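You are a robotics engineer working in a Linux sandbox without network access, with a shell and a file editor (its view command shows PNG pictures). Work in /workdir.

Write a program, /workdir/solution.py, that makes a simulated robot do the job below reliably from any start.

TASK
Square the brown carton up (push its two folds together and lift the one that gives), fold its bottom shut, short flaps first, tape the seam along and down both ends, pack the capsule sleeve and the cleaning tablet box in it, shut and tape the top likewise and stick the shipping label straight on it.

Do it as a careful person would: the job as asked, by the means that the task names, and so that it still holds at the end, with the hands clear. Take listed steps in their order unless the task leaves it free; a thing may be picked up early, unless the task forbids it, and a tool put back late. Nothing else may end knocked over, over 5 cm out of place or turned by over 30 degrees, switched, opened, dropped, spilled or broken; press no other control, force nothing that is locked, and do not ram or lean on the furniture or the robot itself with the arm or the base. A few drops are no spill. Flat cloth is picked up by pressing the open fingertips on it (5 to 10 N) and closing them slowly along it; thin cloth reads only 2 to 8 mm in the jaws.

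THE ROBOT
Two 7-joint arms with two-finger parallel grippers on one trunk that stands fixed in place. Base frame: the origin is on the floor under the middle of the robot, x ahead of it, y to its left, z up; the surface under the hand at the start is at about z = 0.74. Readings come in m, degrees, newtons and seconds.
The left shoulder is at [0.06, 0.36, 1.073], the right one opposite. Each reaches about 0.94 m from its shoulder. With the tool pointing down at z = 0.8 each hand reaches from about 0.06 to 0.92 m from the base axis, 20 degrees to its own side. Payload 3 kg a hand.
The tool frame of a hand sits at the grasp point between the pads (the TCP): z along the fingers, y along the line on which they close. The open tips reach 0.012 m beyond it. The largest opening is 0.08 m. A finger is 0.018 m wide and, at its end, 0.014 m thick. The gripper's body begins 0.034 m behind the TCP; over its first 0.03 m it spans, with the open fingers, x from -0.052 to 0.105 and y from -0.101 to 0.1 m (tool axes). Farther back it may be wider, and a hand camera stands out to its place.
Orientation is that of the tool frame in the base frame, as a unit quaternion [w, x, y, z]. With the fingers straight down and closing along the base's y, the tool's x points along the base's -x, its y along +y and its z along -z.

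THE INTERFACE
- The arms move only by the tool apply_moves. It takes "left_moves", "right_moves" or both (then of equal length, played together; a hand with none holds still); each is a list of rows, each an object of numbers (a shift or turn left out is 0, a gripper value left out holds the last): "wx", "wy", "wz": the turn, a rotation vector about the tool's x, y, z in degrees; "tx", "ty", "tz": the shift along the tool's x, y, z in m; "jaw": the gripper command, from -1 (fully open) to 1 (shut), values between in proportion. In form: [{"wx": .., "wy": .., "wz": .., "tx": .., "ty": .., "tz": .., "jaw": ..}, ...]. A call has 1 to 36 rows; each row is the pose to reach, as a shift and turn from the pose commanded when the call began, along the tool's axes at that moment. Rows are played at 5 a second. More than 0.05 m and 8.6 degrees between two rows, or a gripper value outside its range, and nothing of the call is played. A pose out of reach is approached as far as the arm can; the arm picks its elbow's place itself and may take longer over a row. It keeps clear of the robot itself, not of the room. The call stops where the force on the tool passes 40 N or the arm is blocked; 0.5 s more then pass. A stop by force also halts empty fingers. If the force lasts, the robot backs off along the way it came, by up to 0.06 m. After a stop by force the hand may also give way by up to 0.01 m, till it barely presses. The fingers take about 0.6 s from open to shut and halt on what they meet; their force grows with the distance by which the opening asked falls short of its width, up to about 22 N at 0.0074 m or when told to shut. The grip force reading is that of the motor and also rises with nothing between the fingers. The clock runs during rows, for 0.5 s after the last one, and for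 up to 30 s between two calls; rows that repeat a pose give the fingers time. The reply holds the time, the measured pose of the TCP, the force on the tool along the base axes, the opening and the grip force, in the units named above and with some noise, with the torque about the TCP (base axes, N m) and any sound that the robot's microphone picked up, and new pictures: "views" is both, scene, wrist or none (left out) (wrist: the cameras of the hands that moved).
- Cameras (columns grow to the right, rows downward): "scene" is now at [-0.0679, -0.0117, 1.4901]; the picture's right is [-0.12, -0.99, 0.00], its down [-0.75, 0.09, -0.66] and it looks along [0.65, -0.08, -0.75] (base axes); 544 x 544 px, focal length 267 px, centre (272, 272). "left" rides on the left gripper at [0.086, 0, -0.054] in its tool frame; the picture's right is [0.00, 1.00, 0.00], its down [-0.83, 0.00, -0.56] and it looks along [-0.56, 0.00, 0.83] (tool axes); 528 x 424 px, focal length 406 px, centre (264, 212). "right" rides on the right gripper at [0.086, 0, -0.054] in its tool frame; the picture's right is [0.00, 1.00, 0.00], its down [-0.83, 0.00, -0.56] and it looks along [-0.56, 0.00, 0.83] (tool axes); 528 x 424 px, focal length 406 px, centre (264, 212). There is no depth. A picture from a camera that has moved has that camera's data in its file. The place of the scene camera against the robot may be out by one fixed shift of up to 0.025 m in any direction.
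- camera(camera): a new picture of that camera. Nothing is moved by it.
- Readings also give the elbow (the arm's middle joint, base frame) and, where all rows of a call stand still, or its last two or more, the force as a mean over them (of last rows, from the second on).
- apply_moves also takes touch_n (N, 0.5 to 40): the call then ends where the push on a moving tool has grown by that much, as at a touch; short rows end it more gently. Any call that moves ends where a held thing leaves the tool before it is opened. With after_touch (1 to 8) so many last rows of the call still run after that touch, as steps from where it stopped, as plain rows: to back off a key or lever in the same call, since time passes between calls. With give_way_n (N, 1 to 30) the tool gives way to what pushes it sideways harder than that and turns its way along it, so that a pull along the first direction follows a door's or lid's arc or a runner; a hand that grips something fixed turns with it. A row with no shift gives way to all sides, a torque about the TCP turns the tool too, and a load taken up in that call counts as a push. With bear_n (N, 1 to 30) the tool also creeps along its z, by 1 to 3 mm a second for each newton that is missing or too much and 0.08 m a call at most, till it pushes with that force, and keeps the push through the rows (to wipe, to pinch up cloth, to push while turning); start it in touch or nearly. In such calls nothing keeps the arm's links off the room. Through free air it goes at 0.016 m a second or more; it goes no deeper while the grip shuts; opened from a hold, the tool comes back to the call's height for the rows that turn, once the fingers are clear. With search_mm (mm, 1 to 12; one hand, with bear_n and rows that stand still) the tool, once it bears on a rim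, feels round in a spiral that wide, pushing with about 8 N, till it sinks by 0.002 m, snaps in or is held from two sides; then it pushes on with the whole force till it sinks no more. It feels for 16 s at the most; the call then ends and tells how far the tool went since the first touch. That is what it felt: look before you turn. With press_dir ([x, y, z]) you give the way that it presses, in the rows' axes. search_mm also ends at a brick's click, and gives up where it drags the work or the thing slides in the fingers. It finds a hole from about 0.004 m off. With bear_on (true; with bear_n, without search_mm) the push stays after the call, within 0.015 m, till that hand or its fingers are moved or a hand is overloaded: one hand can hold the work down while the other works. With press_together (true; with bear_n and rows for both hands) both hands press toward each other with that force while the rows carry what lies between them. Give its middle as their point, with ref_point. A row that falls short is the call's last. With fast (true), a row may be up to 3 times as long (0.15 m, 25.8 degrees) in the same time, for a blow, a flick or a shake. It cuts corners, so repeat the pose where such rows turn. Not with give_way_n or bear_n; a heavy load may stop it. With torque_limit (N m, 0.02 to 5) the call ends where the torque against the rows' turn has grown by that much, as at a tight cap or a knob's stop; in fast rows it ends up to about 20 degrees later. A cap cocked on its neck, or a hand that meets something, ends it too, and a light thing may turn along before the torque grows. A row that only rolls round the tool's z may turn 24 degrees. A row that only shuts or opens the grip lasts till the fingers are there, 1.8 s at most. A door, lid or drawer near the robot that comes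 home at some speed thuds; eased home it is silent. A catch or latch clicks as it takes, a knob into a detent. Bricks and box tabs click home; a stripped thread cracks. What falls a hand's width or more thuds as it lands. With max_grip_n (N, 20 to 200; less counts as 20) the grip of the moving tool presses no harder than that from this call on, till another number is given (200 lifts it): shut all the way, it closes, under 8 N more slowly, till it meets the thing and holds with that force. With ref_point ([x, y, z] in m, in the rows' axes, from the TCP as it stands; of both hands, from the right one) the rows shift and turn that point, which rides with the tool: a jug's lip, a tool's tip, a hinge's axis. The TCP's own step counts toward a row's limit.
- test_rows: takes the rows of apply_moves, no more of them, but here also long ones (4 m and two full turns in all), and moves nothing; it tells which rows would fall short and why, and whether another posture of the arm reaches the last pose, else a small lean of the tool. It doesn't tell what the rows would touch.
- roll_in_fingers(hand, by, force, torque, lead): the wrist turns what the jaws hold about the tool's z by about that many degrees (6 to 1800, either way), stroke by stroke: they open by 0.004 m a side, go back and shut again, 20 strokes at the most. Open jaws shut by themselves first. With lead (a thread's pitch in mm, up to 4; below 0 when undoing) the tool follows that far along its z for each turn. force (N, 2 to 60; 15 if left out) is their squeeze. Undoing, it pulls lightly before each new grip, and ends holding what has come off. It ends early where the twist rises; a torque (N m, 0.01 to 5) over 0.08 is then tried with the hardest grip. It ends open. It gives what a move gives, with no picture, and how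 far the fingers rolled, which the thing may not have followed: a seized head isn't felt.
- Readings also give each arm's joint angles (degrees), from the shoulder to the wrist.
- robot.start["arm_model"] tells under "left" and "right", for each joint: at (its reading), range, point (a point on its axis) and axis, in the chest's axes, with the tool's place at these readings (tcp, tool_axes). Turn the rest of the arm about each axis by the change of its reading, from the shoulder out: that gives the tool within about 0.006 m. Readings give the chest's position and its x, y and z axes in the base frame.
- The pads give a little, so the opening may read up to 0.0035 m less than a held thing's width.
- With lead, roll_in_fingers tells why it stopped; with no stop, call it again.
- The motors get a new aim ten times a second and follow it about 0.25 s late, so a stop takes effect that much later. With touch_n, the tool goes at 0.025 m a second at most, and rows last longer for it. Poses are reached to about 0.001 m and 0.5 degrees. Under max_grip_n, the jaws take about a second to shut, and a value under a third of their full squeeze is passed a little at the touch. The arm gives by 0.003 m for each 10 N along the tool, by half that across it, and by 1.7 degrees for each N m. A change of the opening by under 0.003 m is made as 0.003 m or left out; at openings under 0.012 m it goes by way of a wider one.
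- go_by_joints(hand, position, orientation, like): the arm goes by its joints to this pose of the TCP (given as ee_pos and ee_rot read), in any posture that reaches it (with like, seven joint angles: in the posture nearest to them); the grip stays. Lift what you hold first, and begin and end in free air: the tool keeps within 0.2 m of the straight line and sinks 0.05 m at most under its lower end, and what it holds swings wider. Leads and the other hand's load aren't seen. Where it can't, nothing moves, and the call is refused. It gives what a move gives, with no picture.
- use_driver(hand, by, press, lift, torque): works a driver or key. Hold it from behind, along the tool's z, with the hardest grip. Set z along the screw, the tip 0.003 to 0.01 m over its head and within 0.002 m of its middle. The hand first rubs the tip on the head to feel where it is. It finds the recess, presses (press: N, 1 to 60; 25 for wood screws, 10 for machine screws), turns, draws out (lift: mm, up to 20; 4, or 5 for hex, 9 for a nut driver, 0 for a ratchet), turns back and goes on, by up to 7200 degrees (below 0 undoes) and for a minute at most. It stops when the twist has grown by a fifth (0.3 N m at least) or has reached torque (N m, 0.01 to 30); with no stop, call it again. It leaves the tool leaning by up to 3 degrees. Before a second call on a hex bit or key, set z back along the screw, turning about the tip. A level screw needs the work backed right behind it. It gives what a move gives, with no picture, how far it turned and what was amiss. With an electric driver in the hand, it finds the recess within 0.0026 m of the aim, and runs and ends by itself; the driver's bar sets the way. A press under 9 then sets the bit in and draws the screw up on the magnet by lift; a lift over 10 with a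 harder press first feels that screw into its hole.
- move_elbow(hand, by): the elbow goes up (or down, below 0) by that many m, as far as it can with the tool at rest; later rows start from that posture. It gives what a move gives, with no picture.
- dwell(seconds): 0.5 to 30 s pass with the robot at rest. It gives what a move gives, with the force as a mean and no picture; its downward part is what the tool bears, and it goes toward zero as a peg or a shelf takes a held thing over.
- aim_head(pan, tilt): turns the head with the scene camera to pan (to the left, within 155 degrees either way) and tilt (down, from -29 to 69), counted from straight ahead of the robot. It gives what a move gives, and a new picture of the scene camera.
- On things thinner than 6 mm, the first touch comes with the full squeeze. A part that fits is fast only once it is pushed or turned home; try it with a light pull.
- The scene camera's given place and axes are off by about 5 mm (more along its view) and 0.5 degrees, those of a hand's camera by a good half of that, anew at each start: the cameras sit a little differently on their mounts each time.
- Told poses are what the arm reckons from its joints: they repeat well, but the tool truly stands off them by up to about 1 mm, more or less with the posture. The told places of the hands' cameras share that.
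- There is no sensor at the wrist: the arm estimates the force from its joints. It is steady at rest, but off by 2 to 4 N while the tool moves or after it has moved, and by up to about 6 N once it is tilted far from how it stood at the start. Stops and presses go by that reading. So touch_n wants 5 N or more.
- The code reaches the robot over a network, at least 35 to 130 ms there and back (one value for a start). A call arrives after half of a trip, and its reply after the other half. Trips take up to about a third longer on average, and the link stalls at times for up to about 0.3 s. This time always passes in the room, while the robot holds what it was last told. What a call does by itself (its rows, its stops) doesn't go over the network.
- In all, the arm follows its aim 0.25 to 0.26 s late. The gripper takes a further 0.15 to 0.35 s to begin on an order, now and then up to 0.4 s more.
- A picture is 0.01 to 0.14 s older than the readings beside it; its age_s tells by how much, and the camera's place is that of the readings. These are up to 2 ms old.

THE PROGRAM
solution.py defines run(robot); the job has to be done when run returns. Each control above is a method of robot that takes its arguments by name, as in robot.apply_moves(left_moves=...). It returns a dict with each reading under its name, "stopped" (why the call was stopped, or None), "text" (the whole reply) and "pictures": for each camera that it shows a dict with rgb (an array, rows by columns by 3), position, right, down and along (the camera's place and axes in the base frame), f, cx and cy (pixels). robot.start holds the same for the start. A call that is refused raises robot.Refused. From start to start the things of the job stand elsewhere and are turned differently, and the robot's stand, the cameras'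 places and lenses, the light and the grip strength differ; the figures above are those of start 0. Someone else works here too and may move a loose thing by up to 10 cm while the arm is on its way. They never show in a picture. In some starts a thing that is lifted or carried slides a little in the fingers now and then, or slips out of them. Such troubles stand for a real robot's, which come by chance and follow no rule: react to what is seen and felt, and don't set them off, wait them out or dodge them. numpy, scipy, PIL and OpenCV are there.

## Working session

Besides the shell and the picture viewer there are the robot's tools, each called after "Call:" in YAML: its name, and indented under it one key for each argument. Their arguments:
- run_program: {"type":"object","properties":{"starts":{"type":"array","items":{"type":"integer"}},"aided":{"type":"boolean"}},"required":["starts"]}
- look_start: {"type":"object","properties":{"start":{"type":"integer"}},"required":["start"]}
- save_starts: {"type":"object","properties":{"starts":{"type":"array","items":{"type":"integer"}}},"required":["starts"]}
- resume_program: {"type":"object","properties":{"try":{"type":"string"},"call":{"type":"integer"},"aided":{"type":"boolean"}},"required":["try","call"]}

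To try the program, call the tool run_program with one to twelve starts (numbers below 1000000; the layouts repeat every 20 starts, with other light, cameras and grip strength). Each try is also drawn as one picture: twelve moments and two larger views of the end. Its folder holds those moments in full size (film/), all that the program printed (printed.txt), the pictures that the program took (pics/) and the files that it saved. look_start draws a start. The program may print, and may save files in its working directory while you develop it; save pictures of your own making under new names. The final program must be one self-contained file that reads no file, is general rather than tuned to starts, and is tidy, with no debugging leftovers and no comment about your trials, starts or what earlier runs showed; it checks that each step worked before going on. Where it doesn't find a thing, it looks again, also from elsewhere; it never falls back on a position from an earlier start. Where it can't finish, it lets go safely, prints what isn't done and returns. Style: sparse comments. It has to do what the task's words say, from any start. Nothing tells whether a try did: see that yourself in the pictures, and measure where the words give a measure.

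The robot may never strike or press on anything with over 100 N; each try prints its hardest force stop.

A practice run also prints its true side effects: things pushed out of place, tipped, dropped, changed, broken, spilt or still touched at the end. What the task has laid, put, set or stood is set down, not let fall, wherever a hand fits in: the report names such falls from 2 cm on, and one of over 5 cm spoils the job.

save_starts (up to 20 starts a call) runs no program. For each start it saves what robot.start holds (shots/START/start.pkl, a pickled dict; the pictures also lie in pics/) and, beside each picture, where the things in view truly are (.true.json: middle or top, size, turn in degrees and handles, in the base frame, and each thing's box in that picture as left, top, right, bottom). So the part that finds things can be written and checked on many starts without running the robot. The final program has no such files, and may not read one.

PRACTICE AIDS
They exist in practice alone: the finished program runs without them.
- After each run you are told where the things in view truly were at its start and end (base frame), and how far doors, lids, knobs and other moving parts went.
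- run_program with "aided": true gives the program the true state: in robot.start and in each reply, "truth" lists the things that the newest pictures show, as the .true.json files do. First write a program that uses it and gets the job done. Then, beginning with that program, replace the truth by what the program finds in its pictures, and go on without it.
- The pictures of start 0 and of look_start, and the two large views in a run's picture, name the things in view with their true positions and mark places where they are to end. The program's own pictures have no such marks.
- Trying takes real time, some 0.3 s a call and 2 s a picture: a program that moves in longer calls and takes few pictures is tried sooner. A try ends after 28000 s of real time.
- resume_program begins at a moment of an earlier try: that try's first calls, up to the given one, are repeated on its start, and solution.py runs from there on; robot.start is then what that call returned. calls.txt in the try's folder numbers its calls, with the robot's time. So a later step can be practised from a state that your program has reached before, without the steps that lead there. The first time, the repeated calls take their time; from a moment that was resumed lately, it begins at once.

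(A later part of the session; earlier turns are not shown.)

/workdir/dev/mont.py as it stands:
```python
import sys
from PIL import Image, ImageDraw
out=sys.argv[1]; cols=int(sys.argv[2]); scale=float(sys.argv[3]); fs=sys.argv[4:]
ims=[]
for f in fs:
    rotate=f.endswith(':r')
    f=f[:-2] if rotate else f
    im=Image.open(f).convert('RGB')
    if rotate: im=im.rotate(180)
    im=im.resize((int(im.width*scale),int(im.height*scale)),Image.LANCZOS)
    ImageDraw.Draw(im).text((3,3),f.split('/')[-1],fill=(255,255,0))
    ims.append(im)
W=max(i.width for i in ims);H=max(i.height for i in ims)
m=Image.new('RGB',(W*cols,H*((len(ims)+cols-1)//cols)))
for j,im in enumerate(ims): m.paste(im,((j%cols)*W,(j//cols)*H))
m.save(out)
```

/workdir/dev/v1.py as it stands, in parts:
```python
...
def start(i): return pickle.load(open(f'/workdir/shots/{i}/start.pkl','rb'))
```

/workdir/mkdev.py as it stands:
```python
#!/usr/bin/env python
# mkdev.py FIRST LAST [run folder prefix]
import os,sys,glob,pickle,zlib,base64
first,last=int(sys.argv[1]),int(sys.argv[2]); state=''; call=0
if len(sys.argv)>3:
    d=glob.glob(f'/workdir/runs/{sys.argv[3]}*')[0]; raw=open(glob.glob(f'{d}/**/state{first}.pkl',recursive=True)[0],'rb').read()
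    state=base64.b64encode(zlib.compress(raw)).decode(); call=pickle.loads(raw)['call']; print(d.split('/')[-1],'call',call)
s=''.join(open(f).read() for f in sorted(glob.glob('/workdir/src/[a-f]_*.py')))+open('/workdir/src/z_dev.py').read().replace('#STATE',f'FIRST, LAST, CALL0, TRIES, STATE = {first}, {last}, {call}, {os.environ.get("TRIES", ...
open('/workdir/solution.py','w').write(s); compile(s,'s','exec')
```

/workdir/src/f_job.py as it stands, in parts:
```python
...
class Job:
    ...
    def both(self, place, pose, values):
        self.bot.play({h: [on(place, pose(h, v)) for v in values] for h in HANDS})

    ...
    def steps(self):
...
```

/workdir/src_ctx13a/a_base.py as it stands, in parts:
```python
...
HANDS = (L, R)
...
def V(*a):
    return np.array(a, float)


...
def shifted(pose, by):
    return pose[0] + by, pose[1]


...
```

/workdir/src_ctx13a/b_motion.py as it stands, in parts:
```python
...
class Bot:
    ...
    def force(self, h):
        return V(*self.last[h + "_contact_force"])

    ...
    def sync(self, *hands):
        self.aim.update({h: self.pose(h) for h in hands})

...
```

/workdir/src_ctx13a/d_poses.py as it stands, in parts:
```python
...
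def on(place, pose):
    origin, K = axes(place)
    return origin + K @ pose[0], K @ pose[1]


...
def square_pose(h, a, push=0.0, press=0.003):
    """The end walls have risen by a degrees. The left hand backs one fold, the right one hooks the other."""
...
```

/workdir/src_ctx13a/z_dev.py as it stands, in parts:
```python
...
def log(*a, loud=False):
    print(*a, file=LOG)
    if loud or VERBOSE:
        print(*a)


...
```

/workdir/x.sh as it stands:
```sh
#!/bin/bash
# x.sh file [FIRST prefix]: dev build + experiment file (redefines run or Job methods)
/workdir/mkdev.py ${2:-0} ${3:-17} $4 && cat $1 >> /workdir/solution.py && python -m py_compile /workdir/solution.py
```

View /workdir/runs/117_start408/film.png

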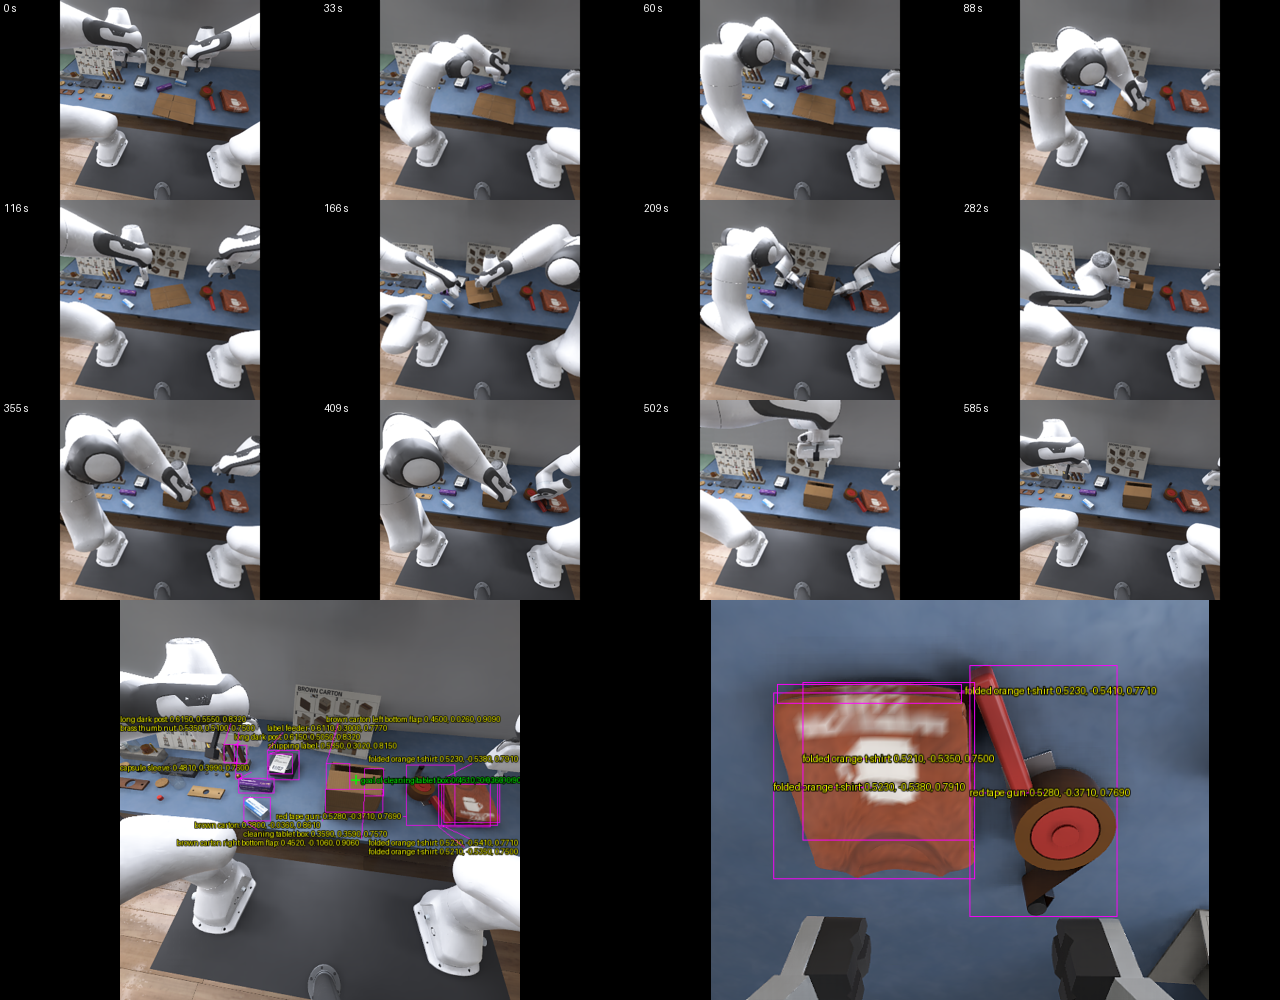

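View /workdir/runs/117_start404/film.png

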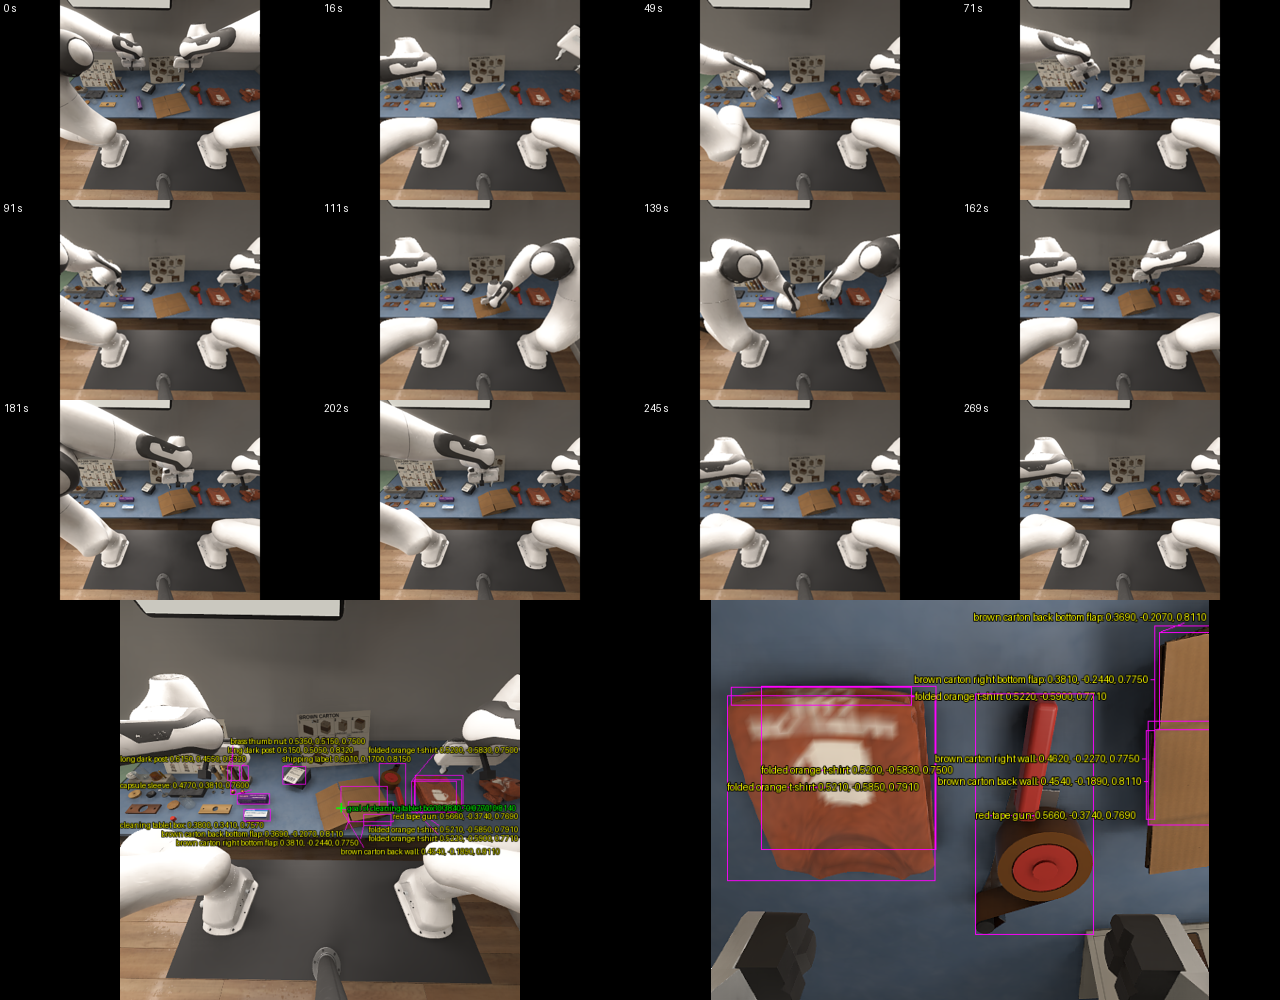

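```bash
cd /workdir && for f in runs/1{07,14,17}_*/log.txt; do echo $(echo $f | cut -d/ -f2) $(grep -E "^  push|^  edge" $f | cut -c1-70); done; sed -n '58,76p' runs/117_start404/calls.txt | cut -c1-260; cat src/z_dev.py
```

```text
107_start301 edge 0.232 bench [ 0.42 -0.05 -2. ] flat [ 0.438 -0.034 10. ] push 0.0007 0.0180 [-5 21 -1]
107_start307 edge 0.232 bench [ 0.435 -0.13 -5. ] flat [ 0.437 -0.152 15. ] push 0.0006 0.0180 [-5 19 2]
107_start315 edge 0.230 bench [ 0.42 -0.15 -2. ] flat [ 0.408 -0.135 8. ] push 0.0009 0.0180 [-2 19 0]
107_start319 edge 0.330 bench [ 0.425 -0.07 -2. ] flat [ 0.459 -0.052 12. ] push 0.0010 0.0180 [-6 19 1]
114_start405 edge 0.282 bench [ 0.43 -0.1 -2. ] flat [ 0.43 -0.135 6. ] push 0.0008 0.0180 [-1 20 0]
114_start406 edge 0.232 bench [ 0.43 -0.12 -2. ] flat [ 0.413 -0.141 6. ] push 0.0007 0.0180 [ 0 21 0]
114_start408
114_start409 edge 0.230 bench [ 0.44 -0.11 4. ] flat [ 0.408 -0.074 5. ] push 0.0005 0.0150 [ 0 20 -1]
114_start410 edge 0.280 bench [ 0.42 -0.08 -2. ] flat [ 0.445 -0.119 0. ] push 0.0010 0.0180 [ 0 21 -1]
114_start411 edge 0.282 bench [ 0.42 -0.13 -2. ] flat [ 0.427 -0.17 5. ] push 0.0006 0.0150 [-2 18 3]
114_start413 edge 0.231 bench [ 0.44 -0.13 -2. ] flat [ 0.422 -0.101 3. ] push 0.0011 0.0150 [-2 19 0]
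114_start414 edge 0.282 bench [ 0.42 -0.09 -5. ] flat [ 0.444 -0.118 0.5 ] push 0.0009 0.0180 [ 0 20 1]
117_start400 edge 0.280 bench [ 0.435 -0.17 -2. ] flat [ 0.435 -0.172 3. ] push 0.0011 0.0180 [ 0 19 -1]
117_start402 edge 0.232 bench [ 0.46 -0.17 1. ] flat [ 0.464 -0.169 20. ] push 0.0007 0.0180 [-6 21 3]
117_start403 edge 0.282 bench [ 0.42 -0.07 -5. ] flat [ 0.434 0.009 -4. ] push 0.0007 0.0180 [ 4 22 0]
117_start404 edge 0.282 bench [ 0.42 -0.11 -2. ] flat [ 0.43 -0.079 10. ] push 0.0008 0.0180 [-6 20 0]
117_start408 edge 0.282 bench [ 0.455 -0.05 -5. ] flat [ 0.51 0.016 20. ] push 0.0005 0.0180 [-7 18 -2]
117_start409 edge 0.230 bench [ 0.44 -0.11 4. ] flat [ 0.408 -0.074 5. ] push 0.0008 0.0150 [-1 19 0]
58 127.0 s go_by_joints
59 129.0 s apply_moves
60 131.4 s apply_moves
61 131.5 s camera
62 133.2 s apply_moves
63 136.3 s apply_moves
64 137.9 s apply_moves
65 139.1 s apply_moves
66 140.3 s apply_moves
67 141.1 s apply_moves
68 141.9 s apply_moves
69 142.8 s apply_moves
70 143.6 s apply_moves
71 144.4 s apply_moves
72 145.2 s apply_moves
73 150.3 s apply_moves
74 150.4 s camera
75 152.8 s apply_moves
76 156.6 s apply_moves
import base64, pickle, sys, traceback, zlib
np.set_printoptions(precision=3, suppress=True, linewidth=200)
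#STATE
LOG = open("log.txt", "w", buffering=1)
VERBOSE = FIRST > 0


def log(*a, loud=False):
    print(*a, file=LOG)
    if loud or VERBOSE:
        print(*a)


WATCH = {"capsule sleeve": "cap", "cleaning tablet box": "tab", "red tape gun": "gun", "label feeder": "feeder", "brown carton": "carton"}


class Spy:
    def __init__(self, robot):
        self.r, self.start, self.Refused, self.n, self.T, self.t = robot, robot.start, robot.Refused, CALL0, {}, 0
        self.last, self.seen, self.inhand = robot.start, {}, {}

    def watch(self, reply):
        for t in reply.get("truth", []):
            n = WATCH.get(t["name"])
            if n is None:
                continue
            c = V(*t["centre"])
            poses = {}
            for h in HANDS:
                w, x, y, z = self.last[h + "_ee_rot"]
                poses[h] = V(*self.last[h + "_ee_pos"]), Rotation.from_quat([x, y, z, w]).as_matrix()
            h = min(HANDS, key=lambda h: np.linalg.norm(poses[h][0] - c))
            d = np.linalg.norm(poses[h][0] - c)
            holder = [k for k, v in self.job.held.items() if v[0][:3] == n or v[0] == GUN and n == "gun"]
            if holder:
                rel = poses[holder[0]][1].T @ (c - poses[holder[0]][0])
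                if n in self.inhand and np.linalg.norm(rel - self.inhand[n]) > 0.004:
                    log("  SLID", self.n, n, (1000 * self.inhand[n]).round(), (1000 * rel).round(), t["yaw"], t.get("tilt"), loud=np.linalg.norm(rel - self.inhand[n]) > 0.008 and not (n != 'gun' and poses[holder[0]][0][2] < 0.83 and self.t > 400))
                    self.inhand[n] = rel
                self.inhand.setdefault(n, rel)
            else:
                if n in self.seen and n not in self.inhand and np.linalg.norm(c - self.seen[n][0]) > 0.015 and (n != "carton" or min(d, self.seen[n][1]) > 0.19):
                    log("  MOVED", n, "calls", self.seen[n][2], self.n, "t%.0f" % self.t, self.seen[n][0], c, "tcp %.2f>%.2f" % (self.seen[n][1], d), loud=n != "carton" or self.n - self.seen[n][2] < 3)
                self.inhand.pop(n, None)
            self.seen[n] = c, d, self.n

    def __getattr__(self, name):
        def call(**kw):
            before = self.last
            try:
                reply = getattr(self.r, name)(**kw)
            except self.Refused as e:
                log("  ! refused", name, kw.get("hand"), str(e)[:150], loud=name != "go_by_joints")
                raise
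            self.n += 1
            self.t = reply.get("time_s", self.t)
            if "time_s" in reply:
                self.last = reply
            for line in reply["text"].split("\n"):
                if "short" in line or "leant" in line or ("heard" in line and "rip" not in line and "snap" not in line) or "stopped in" in line:
                    log("  !", self.n, line[:200 if "short" in line else 100], loud="as much as was asked" not in line)
            if name == "go_by_joints":
                h = kw["hand"]
                arm, q0, q1 = self.job.bot.arms[h], *(np.radians(r[h + "_joint angles"]) for r in (before, reply))
                poses = [arm.forward(q0 + (q1 - q0) * k)[:2] for k in np.linspace(0, 1, 15)]
                tops = np.array([p - r[:, 2] * d for p, r in poses for d in (0.21, 0.255)])
                lamp = np.maximum(1.39 - tops[:, 2], 0.57 - 0.47 * (tops[:, 2] - 1.39) - tops[:, 0])[tops[:, 1] > -0.25]
                print("  J", self.n, h[0], *np.degrees(q0).round().astype(int), ">", *np.degrees(q1).round().astype(int), "low %.2f lamp %.2f" % (hand_points(poses)[:, 2].min(), lamp.min(initial=1) - 0.05), file=LOG)
            self.T = {t["name"].replace("brown carton ", ""): t for t in reply.get("truth", [])} or self.T
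            self.watch(reply)
            return reply
        return call


def true_place(T, name):
    if name in SIZE:
        t = T.get("capsule sleeve" if name == SLEEVE else "cleaning tablet box")
        return t and V(*t["centre"][:2], t["yaw"])
    if name == LABEL:
        t = T.get("shipping label")
        return t and V(*t["centre"][:2], t["yaw"] + 90)
    if name == GUN:
        t = T.get("red tape gun")
        return t and V(*t["handles"][0][:2], t["yaw"])
    w = T.get("back wall")
    if w and w["now"] > 170:
        a = wrap(np.degrees(np.arctan2(w["axis"][1], w["axis"][0])), 180)
        return V(*(V(*w["centre"]) + rot(Z, a) @ V(0, 0.07, 0))[:2], a)
    for a, c, turn in (("left", "right", 0), ("back", "front", 90)):
        for end in ("bottom", "top"):
            if f"{a} {end} flap" in T and f"{c} {end} flap" in T:
                p, q = (np.array(T[f"{n} {end} flap"]["pivot"]) for n in (a, c))
                if abs(p[2] - q[2]) < 0.02 and p[2] > 0.825:
                    return V(*(p + q)[:2] / 2, np.degrees(np.arctan2(*(p - q)[1::-1])) - 90 + turn)
    if w and abs(w["axis"][2]) < 0.3:
        return V(*w["centre"][:2], np.degrees(np.arctan2(w["axis"][1], w["axis"][0])))


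def short(v):
    if isinstance(v, (np.ndarray, tuple, list)):
        v = np.asarray(v, float)
        return str(v.round().astype(int) if abs(v).max() > 1.2 and not isinstance(v, tuple) else v.round(3)).replace("  ", " ")
    return "%.4f" % v if isinstance(v, (float, np.floating)) else str(v)[:40]


def note(self, tag, *a):
    T = self.robot.T
    if tag in SHAPES:
        p = true_place(T, tag)
        err = "?" if p is None else "%.0f %.0f %.1f" % (*(a[0] - [*p, *a[0][3:]])[:2] * 1000, wrap(a[0][2] - p[2], 180))
        fl = " ".join(f"{n[0]}{n.split()[1][0]}{t['now']:.0f}" for n, t in sorted(T.items()) if "now" in t and n[0] in "bl") if tag == CARTON else ""
        log(" ", tag[:3], "%.3f %.3f" % tuple(a[0][:2]), a[0][2:].round(1), "m%.2f" % a[1], "err", err, fl, loud=a[1] < 0.65)
    elif tag == "peek":
        out = []
        for h in HANDS:
            v = View(self.picture(h), self.lenses[h], self.edge, self.bot.gap(h))
            if a[0]:
                f, m = v.fit(CARTON, lambda: a[0], [self.places[CARTON]], (0.006, 0.006, 3), 4, whole=False)
                out += [short((f - self.places[CARTON]) * (1000, 1000, 1)), "%.2f" % m]
        log("  peek", self.robot.n, *out)
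    elif tag == "trouble":
        log("  TROUBLE c%d" % self.robot.n, [f.name for f in traceback.extract_tb(sys.exc_info()[2])][1:], loud=True)
        log([(self.bot.pose(h)[0], self.bot.last[h + "_joint angles"]) for h in HANDS])
        self.picture("scene")
    else:
        log(" ", tag, *map(short, a))


Job.note = note


def run(robot):
    spy = Spy(robot)
    state = pickle.loads(zlib.decompress(base64.b64decode(STATE))) if STATE else None
    if state:
        spy.start = {**robot.start, **state["start"]}
    job = spy.job = Job(spy)
    if state:
        job.__dict__.update(state["job"])
        job.bot.aim = state["aim"]
        job.__dict__.pop("gun_rest", None)
        job.shapes = job.shapes or {CARTON: box_shape(UPRIGHT if FIRST > 8 else UPSIDE_DOWN, 85, 48)}
        job.seen = type("Blind", (), {"holds": lambda *a: False})()
        for c in HANDS:
            d = state["lenses"][c]
            job.lenses[c].__dict__.update(d if isinstance(d, dict) else {"tint": d[0], "shift": d[1]})

    def save(k):
        pickle.dump({"call": spy.n, "start": {n: spy.start[n] for n in ("arm_model", "chest position")}, "aim": job.bot.aim,
                     "lenses": {c: l.__dict__ for c, l in job.lenses.items()},
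                     "job": {n: v for n, v in job.__dict__.items() if n not in ("robot", "bot", "lenses", "seen")}}, open(f"state{k}.pkl", "wb"))

    plan = job.steps()
    for k in range(FIRST, min(LAST, len(plan))):
        save(k)
        log(k, plan[k].what[:24], "t%.0f c%d" % (spy.t, spy.n))
        if not job.carry_out(plan[max(0, k - 1)], plan[k]):
            log("GAVE UP", k, loud=True)
            break
        if k == 1:
            log("  edge %.3f" % job.edge, "bench", job.bench, "flat", job.choose_flat(*SIZE))
    else:
        save(k + 1)
        log("END", k + 1, loud=True)
    if LAST >= len(plan):
        job.withdraw()
```

```bash
cd /workdir && cat src/e_plan.py; ls runs/117_start404 runs/117_start404/film | head -60
```

```text
HAND_POINTS = np.vstack([block((-0.022, 0.022), np.linspace(-0.1, 0.1, 7), (-0.036, -0.07, -0.11)),
                         block((0.05, 0.08, 0.108), (-0.013, 0.013), (-0.05, -0.082)),
                         block([-0.052], (-0.016, 0.016), (-0.043, -0.08)), disc(0, 0, 0.05, (-0.15, -0.22))[::3]])
CARRY = 0.12
CORNER, CELL, CELLS = V(0.15, -0.75, TABLE), 0.01, (80, 140, 32)
GRID = CORNER + CELL * np.moveaxis(np.indices(CELLS), 0, -1)
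BODIES = {GUN: [block((-0.06, 0.09), (-0.012, 0.015), (TABLE, TABLE + 0.045)), disc(0.13, 0.026, 0.054, (TABLE, TABLE + 0.058)),
                block((0.17, 0.247), (-0.045, -0.005), (TABLE, TABLE + 0.058))],
          LABEL: feeder_shape(), CARTON: flat_shape(), **{name: goods_shape(name) for name in SIZE}}


def hand_points(poses, gap=0.0):
    points = np.vstack([HAND_POINTS, block((-0.009, 0.009), (-gap / 2 - 0.014, gap / 2 + 0.014), (0.012, -0.015))])
    return np.vstack([p + points @ r.T for p, r in poses])


def filled(corners, step=0.04):
    low, high = corners.min(0), corners.max(0)
    return block(*(np.linspace(a, b, int((b - a) / step) + 2) for a, b in zip(low, high)))


def solid(parts, place):
    taken = np.zeros(CELLS, bool)
    for part in parts:
        outline, foot = np.int32(16 * (placed(part, place) - CORNER)[:, 1::-1] / CELL), np.zeros(CELLS[:2], np.uint8)
        cv2.fillConvexPoly(foot, cv2.convexHull(outline), 1, shift=4)
        taken |= (foot[..., None] > 0) & (GRID[..., 2] < part[:, 2].max() + CELL / 2)
    return taken


def traced(points):
    taken, cells = np.zeros(CELLS, bool), np.int32(np.round((points - CORNER) / CELL))
    taken[tuple(cells[np.all((cells >= 0) & (cells < CELLS), axis=1)].T)] = True
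    return taken


class Room:
    """Tells how far points keep from the cells that are taken."""

    def __init__(self, *taken):
        taken = np.any(taken, axis=0)
        self.distance = CELL * (ndimage.distance_transform_edt(~taken) - ndimage.distance_transform_edt(taken))

    def clearance(self, points):
        return ndimage.map_coordinates(self.distance, ((points - CORNER) / CELL).T, order=1, mode="nearest").min()


def clutter(views, places):
    """The cells taken by things that are not part of the job. These are taken to rise backward from their foot."""
    ground, bare, covered = GRID[:, :, 0], np.zeros(CELLS[:2], bool), np.zeros(CELLS[:2], bool)
    for view in views:
        known = np.any([view.draw(BODIES[name], place) for name, place in places.items()], axis=0)
        in_sight = (cv2.dilate(np.uint8(known), np.ones((15, 15))) == 0) & view.over_table
        bare |= view.sample(view.table * view.over_table, ground) > 0.5
        covered |= view.sample(in_sight, ground) > 0.99
    covered = ndimage.binary_closing(ndimage.binary_opening(covered & ~bare, np.ones((2, 2))), np.ones((1, 19))) & ~bare
    height = np.zeros(CELLS[:2])
    for i in range(1, CELLS[0]):
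        height[i] = covered[i] * np.clip(height[i - 1] + 1.9 * CELL, 0.025, 0.27)
    return covered[..., None] & (GRID[..., 2] - TABLE <= height[..., None])


def lying_place(bench):
    return V(bench[0] + 0.025, bench[1], 0)


def flip_sweep(flip):
    """The points that the hands and the carton take up in a quarter turn, for several shares of it."""
    before, after = flip[:2]
    body = filled(block((-0.121, 0.121), (-HALF[1], HALF[1]), (-0.07, 0.07)), 0.07)
    if before != LYING:
        body = body[body[:, 0] > -0.07] @ rot(Y, 90).T
    elif after == UPRIGHT:
        body = body[body[:, 0] < 0.07]
    sweep = {}
    for k in (0, 0.3, 0.7, 1):
        poses = [flip_pose(h, flip, k, 0.01 * (0 < k < 1), out) for h in HANDS for out in ([0] if 0 < k < 1 else (0, 0.022))]
        height = TABLE + (before - TABLE) * np.cos(k * np.pi / 2) + (after - TABLE) * np.sin(k * np.pi / 2)
        sweep[k] = np.vstack([hand_points(poses), body @ rot(Y, 90 * k).T + height * Z])
    return sweep


GUN_POINTS = np.vstack([filled(part, 0.03) for part in BODIES[GUN][::2]] + [BODIES[GUN][1]])
FLAT_POINTS = filled(block((-0.121, 0.121), (-0.17, 0.17), [TABLE + 0.005]))
SQUARING_SWEEP = np.vstack([hand_points([square_pose(h, a, -0.012 * (a < 5)) for a in (2, 20, 45, 70, 105)], 0.046 * (h == R)) for h in HANDS])
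FLIP_SWEEPS = [flip_sweep(flip) for flip in FLIPS]
BENCH_SWEEPS = [
    FLIP_SWEEPS[0][1],
    hand_points([short_pose(UPRIGHT, h, a, 0.015 * (a == 0)) for h in HANDS for a in (0, 60, 100, 139)], 0.08),
    hand_points([long_pose(UPRIGHT, h, a) for h in HANDS for a in (-80, -10, 30, 92)], 0.06),
    hand_points([spread_pose(UPRIGHT, h, a) for h in HANDS for a in (60, 115)], 0.06),
    hand_points([hold_pose(UPRIGHT, y, 0) for y in (-0.053, 0.04)] + [gun_pose(UPRIGHT, 0.138, -0.045)]),
    filled(block((-0.03, 0.03), (0.1, 0.18), (UPRIGHT - 0.01, UPRIGHT + 0.05)))]
OPEN_CARTON = [block((-0.14, 0.14), (-HALF[1], HALF[1]), (TABLE, UPRIGHT + 0.09)),
               block((-HALF[0], HALF[0]), (-0.11, 0.11), (TABLE, UPRIGHT + 0.12))]


def turning_sweeps(number, start, end):
    return [placed(points, part_way(start, end, k)) for k, points in FLIP_SWEEPS[number].items()]


def bench_sweeps(bench):
    lying = lying_place(bench)
    return [*(placed(points, bench) for points in BENCH_SWEEPS), *turning_sweeps(1, bench, lying), *turning_sweeps(2, lying, bench)]


def opening_sweeps(start, flat, bench):
    slide = [placed(FLAT_POINTS, part_way(start, flat, k)) for k in (0.5, 0.75, 1)] * bool(np.any(start != flat))
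    return [placed(SQUARING_SWEEP, flat), *turning_sweeps(0, flat, bench)[:-1], *slide]


def lack(room, points, wanted=0.025):
    return max(0.0, wanted - room.clearance(points))


def crowding(room, sweeps):
    return 40 * sum(lack(room, points) ** 2 for points in sweeps)


def choose_bench(fixed, goods, edge):
    """Where the carton stands to be shut: the right arm must reach behind its left end, and not be folded up."""
    def cost(bench):
        x, y, yaw = bench
        sweeps = bench_sweeps(bench)
        stretch = max(0, x - 0.43 + 0.7 * (y + 0.085))
        return (crowding(fixed, sweeps) + 0.1 * lack(goods, np.vstack(sweeps)) + 0.6 * stretch + 0.3 * max(0, 0.43 - x)
                + max(0, edge + 0.095 - x) + 0.0004 * abs(yaw + 2) + 0.02 * abs(y + 0.1))

    return min(block(np.arange(0.42, 0.47, 0.005), np.arange(-0.17, -0.045, 0.01), (-8, -5, -2, 1, 4)), key=cost)


def choose_flat(fixed, goods, edge, start, bench):
    """Where the flat carton is squared up: where it lies, if there is room and the elbows allow it."""
    def cost(flat):
        x, y, yaw = flat
        sweeps = opening_sweeps(start, flat, bench)
        folded = max(0, 0.405 + 0.0045 * abs(yaw - 2 + 40 * min(0, y)) - x)
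        overhang = max(0, edge + 0.085 + 0.0017 * abs(yaw) - x)
        moved = 0.003 * np.any(flat != start) + 0.02 * np.linalg.norm((flat - start) * (1, 1, 0.002))
        return (crowding(fixed, sweeps) + 0.1 * lack(goods, np.vstack(sweeps), 0.015) + 2 * folded + 2 * overhang
                + 0.3 * max(0, y - 0.04) + 0.01 * max(0, abs(yaw) - 20) + max(0, x - 0.51) + moved)

    rough = sorted([start, *block(np.arange(0.4, 0.505, 0.015), np.arange(-0.18, 0.07, 0.015), range(-15, 21, 5))], key=cost)
    return max((climb(lambda flat: -cost(flat), flat, (0.007, 0.007, 2), 2) for flat in rough[:8]), key=lambda result: result[1])[0]


def grasp_points(name, lean=28, roll=0):
    pose = grasp_pose(name, lean, roll)
    return hand_points([pose, shifted(pose, 0.05 * Z)], SIZE[name][1] + 0.022)


Way = collections.namedtuple("Way", "cramped hand end lean roll onward goal")


def grasps(name, place, room, leans=(28,)):
    """The ways to take a thing, the roomiest first. `end` is its place as seen from the end that is held."""
    ways = []
    for h, end, lean, roll in itertools.product(HANDS, (place, place + V(0, 0, 180)), leans, (0, 14, -14)):
        cramped = 2 * lack(room, placed(grasp_points(name, lean, roll), end), 0.02) + 0.02 * max(0, SIDE[h] * (MIDDLE - end[1]))
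        ways.append(Way(cramped + 0.0005 * abs(roll) + 0.00005 * abs(lean), h, end, lean, roll, [], None))
    return sorted(ways, key=lambda way: way.cramped)


def bearing(h, place):
    """How far a thing is from a shoulder, and by how much it is turned from pointing at it."""
    dx, dy = 0.06 - place[0], 0.36 * SIDE[h] - place[1]
    return np.hypot(dx, dy), wrap(place[2] - np.degrees(np.arctan2(dy, dx)))


def carried(h, a, b, k):
    """The place of a thing on its way from a to b, turning the way round that the wrist can go."""
    place = part_way(a, b, k)
    place[2] += part_way(bearing(h, a)[1], bearing(h, b)[1], k) - bearing(h, place)[1]
    return place


def packings(name, start, room, carton):
    for way in grasps(name, start, room):
        goals = {heading: carton + V(0, 0, 90 * heading) for heading in (-1, 1)}
        for heading, goal in sorted(goals.items(), key=lambda item: abs(bearing(way.hand, item[1])[1])):
            over = [levelled(on(carried(way.hand, way.end, goal, k), grasp_pose(name))) for k in (0, 0.5)]
            inside = [on(carton, pack_pose(1 if name == SLEEVE else -1, heading, z)) for z in (1.03, 0.87, 0.817)]
            yield way._replace(onward=over + inside)


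def parkings(name, start, now, later, swept, edge):
    """Ways to set a thing down clear of the carton's path, where it can be taken again."""
    body, hand, upright = filled(BODIES[name][0], 0.03), grasp_points(name), grasp_points(name, 0)
    ways, takes = [], grasps(name, start, now, (0, 14, -14, 28))
    for h in HANDS:
        spots = []
        for place in block(np.arange(0.28, 0.72, 0.02), MIDDLE + SIDE[h] * np.arange(-0.1, 0.51, 0.02), range(-180, 180, 30)):
            (reach, turn), points = bearing(h, place), placed(body, place)
            stretch = reach + 0.17 * np.cos(np.radians(turn))
            if reach > 0.28 and stretch < 0.73 and abs(turn) < 95 and points[:, 0].min() > edge + 0.015 and now.clearance(points) > 0.01:
                cramped = 2 * lack(swept, points, 0.03) + lack(now, points) + lack(later, placed(hand, place), 0.03)
                spots.append((cramped + lack(now, placed(upright, place), 0.02) + 0.03 * max(0, reach - 0.55), place))
        for (cost, place), way in itertools.product(sorted(spots, key=lambda spot: spot[0])[:100], takes):
            if way.hand == h:
                effort = np.linalg.norm(wrap(place - way.end) * (0.005, 0.005, 3e-5))
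                ways.append(way._replace(cramped=way.cramped + cost + effort, goal=place))
    for way in sorted(ways, key=lambda way: way.cramped):
        places, load = [carried(way.hand, way.end, way.goal, k) for k in steps(0, 1, 0.125)], np.vstack([grasp_points(name, way.lean), body])
        if min(now.clearance(placed(load + CARRY * Z, place)) for place in places) > 0.015 and now.clearance(placed(load, way.goal)) > 0.008:
            *over, pose = [on(place, grasp_pose(name, way.lean)) for place in (*places[1::2], way.goal)]
            yield way._replace(onward=[*(shifted(p, CARRY * Z) for p in over), pose, levelled(pose)])


def taking_poses(name, way):
    return on(way.end, grasp_pose(name, way.lean, way.roll)), shifted(on(way.end, grasp_pose(name, way.lean)), CARRY * Z)


def first_in_reach(name, ways, arms):
    tried = collections.Counter()
    for way in ways:
        kind, arm = (way.hand, way.end[2], way.lean, way.roll), arms[way.hand]
        pose, lifted = taking_poses(name, way)
        if not tried[kind] and arm.posture([levelled(pose), pose, lifted])[1] < 4:
            tried[kind] = 99
        tried[kind] += 1
        if tried[kind] < 4 and arm.posture([levelled(pose), pose, lifted, *way.onward])[1] > 4:
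            return way


def choose_peeling(label, carton, room, arms, blocked):
    """The hand that takes the label, its swing and its pitch."""
    def rating(way):
        h, swing, pitch = way
        peel = peel_poses(h, swing, label, pitch)
        margin = min(arms[h].posture(poses)[1] for poses in ([levelled(peel[0]), *peel], lay_poses(h, swing, carton)))
        by_other_arm = swing == 0 and bearing(OTHER[h], peel[0][0] - 0.25 * peel[0][1][:, 2])[0] < 0.25
        cramped = lack(room, hand_points(peel[1:3] + peel[-3:-2], 0.045), 0.02)
        return min(margin, 15) - 0.1 * swing - 15 * by_other_arm - 1500 * cramped - 50 * (way in blocked)

    return max(((h, *angles) for h in (R, L) for angles in ((0, 45), (25, 58))), key=rating)


runs/117_start404:
calls.txt
film
film.png
log.txt
pics
printed.txt
solution.py
state0.pkl
state1.pkl
state2.pkl

runs/117_start404/film:
00_0s.png
01_16s.png
02_49s.png
03_71s.png
04_91s.png
05_111s.png
06_139s.png
07_162s.png
08_181s.png
09_202s.png
10_245s.png
11_269s.png
```

```bash
cd /workdir && cat > solution.py <<'EOF'
def run(robot):
    print(robot.start["text"][:1500])
EOF
python dev/mont.py /tmp/m.png 2 1 $(ls runs/117_start404/pics/*scene*.png | head -2); ls runs/117_start404/pics | head -40
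```

```text
000_left.json
000_left.png
000_right.json
000_right.png
000_scene.json
000_scene.png
005_left.json
005_left.png
006_right.json
006_right.png
008_left.json
008_left.png
009_right.json
009_right.png
014_right.json
014_right.png
021_left.json
021_left.png
037_left.json
037_left.png
042_left.json
042_left.png
057_left.json
057_left.png
063_right.json
063_right.png
073_left.json
073_left.png
080_left.json
080_left.png
095_scene.json
095_scene.png
107_left.json
107_left.png
109_left.json
109_left.png
111_left.json
111_left.png
113_left.json
113_left.png
```

Call:
resume_program:
  try: "117_start404"
  call: 73
  aided: true

```text
start 404: the program ran to its end; ended at 150 s after 0 calls; force stops 1, the hardest at 40 N; side effects: order carton right is still touched; order carton back is still touched; order carton left is still touched; picture: runs/118_start404/film.png
truly, at the start (base frame, m): capsule sleeve middle [0.433, 0.242, 0.76], turned 18.0 degrees; brown carton inside top [0.365, -0.022, 0.813], turned -75.0 degrees; cleaning tablet box middle [0.658, -0.224, 0.757], turned -37.0 degrees; shipping label middle [0.601, 0.17, 0.815], turned -115.0 degrees; label feeder middle [0.625, 0.159, 0.777], turned -115.0 degrees; long dark post middle [0.615, 0.455, 0.832], turned -90.0 degrees; long dark post middle [0.615, 0.505, 0.832], turned -90.0 degrees; brown carton back top flap middle [0.528, -0.123, 0.751], turned to 0.0 degrees (shut 90.0, open 0.0); brown carton back wall middle [0.445, -0.145, 0.751], turned to 178.0 degrees (shut 90.0, open 0.0); brass thumb nut middle [0.535, 0.46, 0.75], turned -90.0 degrees; short pale post middle [0.615, 0.555, 0.818], turned -90.0 degrees; brown carton back bottom flap middle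 [0.361, -0.168, 0.751], turned to 0.0 degrees (shut 90.0, open 0.0); red tape gun middle [0.566, -0.374, 0.769], turned -3.0 degrees; post rack middle [0.615, 0.53, 0.758], turned -90.0 degrees; brown carton left top flap middle [0.48, 0.04, 0.748], turned to 0.0 degrees (shut 90.0, open 0.0); brass thumb nut middle [0.535, 0.515, 0.75], turned -90.0 degrees
truly, at the end (base frame, m): brown carton middle [0.427, -0.068, 0.742], turned -78.0 degrees; capsule sleeve middle [0.477, 0.381, 0.76], turned 90.0 degrees; cleaning tablet box middle [0.38, 0.341, 0.757], turned -90.0 degrees; shipping label middle [0.601, 0.17, 0.815], turned -115.0 degrees; brown carton left wall middle [0.407, 0.023, 0.813], turned to 83.2 degrees (shut 90.0, open 0.0); brown carton back wall middle [0.431, -0.084, 0.884], turned to 96.8 degrees (shut 90.0, open 0.0); brown carton right wall middle [0.451, -0.176, 0.813], turned to 83.2 degrees (shut 90.0, open 0.0); brown carton left top flap middle [0.488, 0.041, 0.813], turned to 0.0 degrees (shut 90.0, open 0.0); brown carton left bottom flap middle [0.327, 0.006, 0.813], turned to 0.0 degrees (shut 90.0, open 0.0); brown carton back top flap middle [0.515, -0.066, 0.884], turned to 0.0 degrees (shut 90.0, open 0.0); brown carton back bottom flap middle [0.346, -0.102, 0.884], turned to 0.0 degrees (shut 90.0, open 0.0); brown carton right bottom flap middle [0.37, -0.193, 0.813], turned to -0.0 degrees (shut 90.0, open 0.0); brown carton front bottom flap middle [0.343, -0.086, 0.742], turned to 0.0 degrees (shut 90.0, open 0.0); label feeder middle [0.625, 0.159, 0.777], turned -115.0 degrees; red tape gun middle [0.566, -0.374, 0.769], turned -3.0 degrees; leaflet middle [0.85, -0.055, 0.873], turned -84.0 degrees
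truly, parts that move: brown carton back top flap turns from 90 (shut) to 0 (open) degrees: 0 at the start, 0 to 0 on the way, 0 at the end; brown carton back wall turns from 90 (shut) to 0 (open) degrees: 178 at the start, 96.8 to 178 on the way, 96.8 at the end; brown carton back bottom flap turns from 90 (shut) to 0 (open) degrees: 0 at the start, 0 to 0 on the way, 0 at the end; brown carton left top flap turns from 90 (shut) to 0 (open) degrees: 0 at the start, 0 to 0 on the way, 0 at the end; brown carton left wall turns from 90 (shut) to 0 (open) degrees: 2 at the start, 2 to 83.2 on the way, 83.2 at the end; brown carton left bottom flap turns from 90 (shut) to 0 (open) degrees: 0 at the start, 0 to 0 on the way, 0 at the end; brown carton front top flap turns from 90 (shut) to 0 (open) degrees: 0 at the start, 0 to 0 on the way, 0 at the end; brown carton front bottom flap turns from 90 (shut) to 0 (open) degrees: 0 at the start, 0 to 0 on the way, 0 at the end
time_s: 150.3
left_ee_pos: [0.4022, 0.0456, 0.7604]
left_ee_rot: [0.202, 0.606, 0.752, -0.163]
left_contact_force: [-2.5, 3.5, 1.8]
left_ft_torque: [-0.04, -0.31, 0.17]
left_finger_gap: 0.0
left_finger_force: 28.5
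left_joint angles: [-10.3, 42.9, 44.0, 150.6, 8.7, -22.2, -65.7]
left_elbow: [0.3249, 0.3501, 1.2642]
right_ee_pos: [0.4476, -0.1596, 0.8969]
right_ee_rot: [-0.006, -0.107, 0.993, 0.044]
right_contact_force: [-0.6, -0.4, 0.3]
right_ft_torque: [-0.11, -0.04, -0.01]
right_finger_gap: 0.0462
right_finger_force: 1.4
right_joint angles: [27.0, -0.9, -0.3, 150.1, 9.9, 29.9, 5.9]
right_elbow: [0.129, -0.3248, 1.39]
left joints allow a turn about the tool's z of: [210.0, -240.0]
right joints allow a turn about the tool's z of: [110.0, -210.0]
chest position: [-0.0002, 0.0004, 1.0732]
chest axes: [[1.0, 0.0, 0.0], [0.0, 1.0, -0.0002], [0.0, 0.0002, 1.0]]
head pan, tilt: [0.6, 53.4]
stops so far: 1, the hardest at 40 N
stopped in row 23 (right hand): the force on the tool passed its limit at 40 N (the readings are from after the stop); the commanded pose is now the measured one
```

View /tmp/m.png

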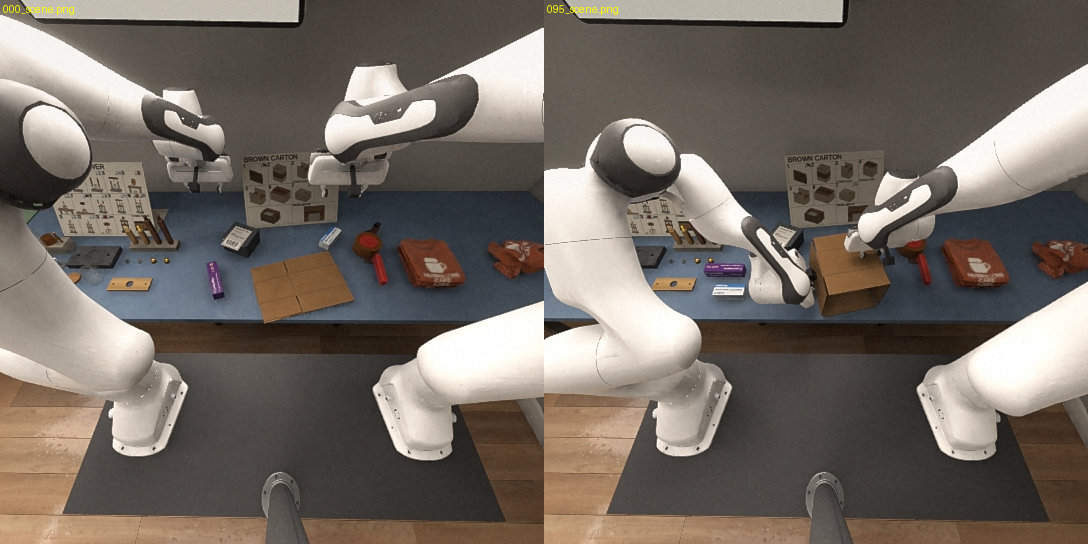

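```bash
cd /workdir && cat > dev/e1.py <<'EOF'
def square(self):
    bot, place = self.bot, V(0.430, -0.079, 12.2)
    bot.sync(*HANDS)
    error, push = 0.0008 * Z, 0.018

    def pose(h, a, press=0.003):
        return shifted(square_pose(h, a, push, press), error * (h == L))
    bot.aim = {h: on(place, pose(h, 2)) for h in HANDS}
    vals = steps(2, 131, 4)
    self.both(place, pose, vals[:16])
    for a in vals[16:]:
        self.both(place, pose, [a])
        r = self.robot.camera(camera="scene")
        T = {t["name"]: t for t in r["truth"]}
        w = T.get("brown carton back wall")
        log("%.0f" % a, bot.force(L), bot.force(R), ((bot.pose(R)[0] - bot.aim[R][0]) * 1000).round(1), w and (w["now"], w["centre"]))
    raise SystemExit
Job.square = square
EOF
./x.sh dev/e1.py 2 3 117_start404
```

```text
117_start404 call 39
```

Call:
resume_program:
  try: "117_start404"
  call: 72
  aided: true

```text
start 404: the program ran to its end; ended at 165 s after 35 calls; force stops 0; side effects: order carton back is still touched; picture: runs/119_start404/film.png
truly, at the start (base frame, m): capsule sleeve middle [0.433, 0.242, 0.76], turned 18.0 degrees; brown carton inside top [0.365, -0.022, 0.813], turned -75.0 degrees; cleaning tablet box middle [0.658, -0.224, 0.757], turned -37.0 degrees; shipping label middle [0.601, 0.17, 0.815], turned -115.0 degrees; label feeder middle [0.625, 0.159, 0.777], turned -115.0 degrees; long dark post middle [0.615, 0.455, 0.832], turned -90.0 degrees; long dark post middle [0.615, 0.505, 0.832], turned -90.0 degrees; brown carton back top flap middle [0.528, -0.123, 0.751], turned to 0.0 degrees (shut 90.0, open 0.0); brown carton back wall middle [0.445, -0.145, 0.751], turned to 178.0 degrees (shut 90.0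, open 0.0); brass thumb nut middle [0.535, 0.46, 0.75], turned -90.0 degrees; short pale post middle [0.615, 0.555, 0.818], turned -90.0 degrees; brown carton back bottom flap middle [0.361, -0.168, 0.751], turned to 0.0 degrees (shut 90.0, open 0.0); red tape gun middle [0.566, -0.374, 0.769], turned -3.0 degrees; post rack middle [0.615, 0.53, 0.758], turned -90.0 degrees; brown carton left top flap middle [0.48, 0.04, 0.748], turned to 0.0 degrees (shut 90.0, open 0.0); brass thumb nut middle [0.535, 0.515, 0.75], turned -90.0 degrees
truly, at the end (base frame, m): brown carton middle [0.428, -0.071, 0.742], turned -78.0 degrees; brown carton inside top [0.385, -0.081, 0.813], turned -78.0 degrees; cleaning tablet box middle [0.38, 0.341, 0.757], turned -90.0 degrees; shipping label middle [0.601, 0.17, 0.815], turned -115.0 degrees; brown carton back wall middle [0.408, 0.022, 0.848], turned to 47.3 degrees (shut 90.0, open 0.0); brown carton right wall middle [0.44, -0.124, 0.796], turned to 132.7 degrees (shut 90.0, open 0.0); brown carton back top flap middle [0.493, 0.04, 0.848], turned to 0.0 degrees (shut 90.0, open 0.0); brown carton back bottom flap middle [0.324, 0.004, 0.848], turned to 0.0 degrees (shut 90.0, open 0.0); brown carton right top flap middle [0.52, -0.106, 0.796], turned to -0.0 degrees (shut 90.0, open 0.0); brown carton right bottom flap middle [0.359, -0.141, 0.796], turned to -0.0 degrees (shut 90.0, open 0.0); brown carton front bottom flap middle [0.344, -0.089, 0.742], turned to 0.0 degrees (shut 90.0, open 0.0); brown carton left bottom flap middle [0.317, 0.057, 0.794], turned to 0.0 degrees (shut 90.0, open 0.0); label feeder middle [0.625, 0.159, 0.777], turned -115.0 degrees; red tape gun middle [0.566, -0.374, 0.769], turned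 -3.0 degrees; leaflet middle [0.85, -0.055, 0.873], turned -84.0 degrees; pale shelf middle [0.42, 0.57, 0.745], turned -90.0 degrees
truly, parts that move: brown carton back top flap turns from 90 (shut) to 0 (open) degrees: 0 at the start, 0 to 0 on the way, 0 at the end; brown carton back wall turns from 90 (shut) to 0 (open) degrees: 178 at the start, 47.3 to 178 on the way, 47.3 at the end; brown carton back bottom flap turns from 90 (shut) to 0 (open) degrees: 0 at the start, 0 to 0 on the way, 0 at the end; brown carton left top flap turns from 90 (shut) to 0 (open) degrees: 0 at the start, 0 to 0 on the way, 0 at the end; brown carton left wall turns from 90 (shut) to 0 (open) degrees: 2 at the start, 2 to 95.6 on the way, 95.6 at the end; brown carton left bottom flap turns from 90 (shut) to 0 (open) degrees: 0 at the start, 0 to 0 on the way, 0 at the end; brown carton front top flap turns from 90 (shut) to 0 (open) degrees: 0 at the start, 0 to 0 on the way, 0 at the end; brown carton front bottom flap turns from 90 (shut) to 0 (open) degrees: 0 at the start, 0 to 0 on the way, 0 at the end
2 square the carton up t0 c39
68 [-1.9  4.2 -0.9] [ 0.3 -1.3 -0.2] [ 0.7 -0.8  0.6] (107.9, [0.437, -0.11, 0.882])
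72 [-2.5  4.  -1.6] [ 0.  -2.8  1.8] [ 0.3 -0.8  1.5] (104.1, [0.436, -0.107, 0.885])
76 [-2.4  4.2 -2.6] [ 1.3 -3.   3.5] [ 0.7 -1.   2.4] (100.3, [0.435, -0.102, 0.887])
80 [-2.2  3.6 -3.1] [-0.8 -3.2  6.2] [ 1.  -1.5  3.1] (96.4, [0.434, -0.093, 0.889])
84 [-2.4  3.  -1.4] [ 1.5 -3.3  4.9] [ 0.4 -0.8  2.1] (95.9, [0.431, -0.083, 0.885])
88 [-2.2  1.9 -0.3] [ 1.4 -3.2  4.2] [ 0.8 -1.5  2.6] (92.3, [0.43, -0.074, 0.885])
92 [-4.3  2.6 -0.2] [-0.7 -3.   8.9] [ 0.8 -1.4  3. ] (88.4, [0.427, -0.065, 0.885])
96 [-0.8  1.8 -0.3] [-0.6 -2.6 10.6] [ 0.6 -1.   3.9] (84.3, [0.425, -0.055, 0.885])
100 [-0.8  1.9 -0.8] [ 0.3 -1.   7.6] [ 0.6 -0.5  4.2] (80.0, [0.424, -0.045, 0.884])
104 [-2.3  2.5 -1.8] [ 0.1 -1.4  9.2] [ 0.7 -0.6  3.6] (75.9, [0.421, -0.036, 0.882])
108 [-1.1  0.9  1. ] [-1.8  1.2  6.2] [0.  0.4 2.8] (71.7, [0.418, -0.026, 0.878])
111 [-2.   0.   0.7] [-1.2  0.1  5.3] [0.4 0.  2.5] (67.9, [0.417, -0.017, 0.875])
115 [-1.2  0.8  0.5] [-0.6  2.3  4.7] [-0.   0.6  3. ] (64.2, [0.415, -0.008, 0.871])
119 [-2.2 -0.8 -0.9] [1.3 1.2 5.2] [0.1 0.2 2.7] (60.0, [0.413, 0.0, 0.867])
123 [-2.1  1.4  0.1] [0.2 2.  4. ] [-0.4  0.2  1.6] (55.6, [0.411, 0.008, 0.861])
127 [-1.7  0.6  1.1] [0.4 0.9 2.6] [-0.5 -0.1  1.1] (51.3, [0.409, 0.015, 0.855])
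131 [-1.2  0.4 -0.2] [-0.2 -0.8  1.2] [ 0.2 -0.1  0.4] (47.3, [0.408, 0.022, 0.848])
```

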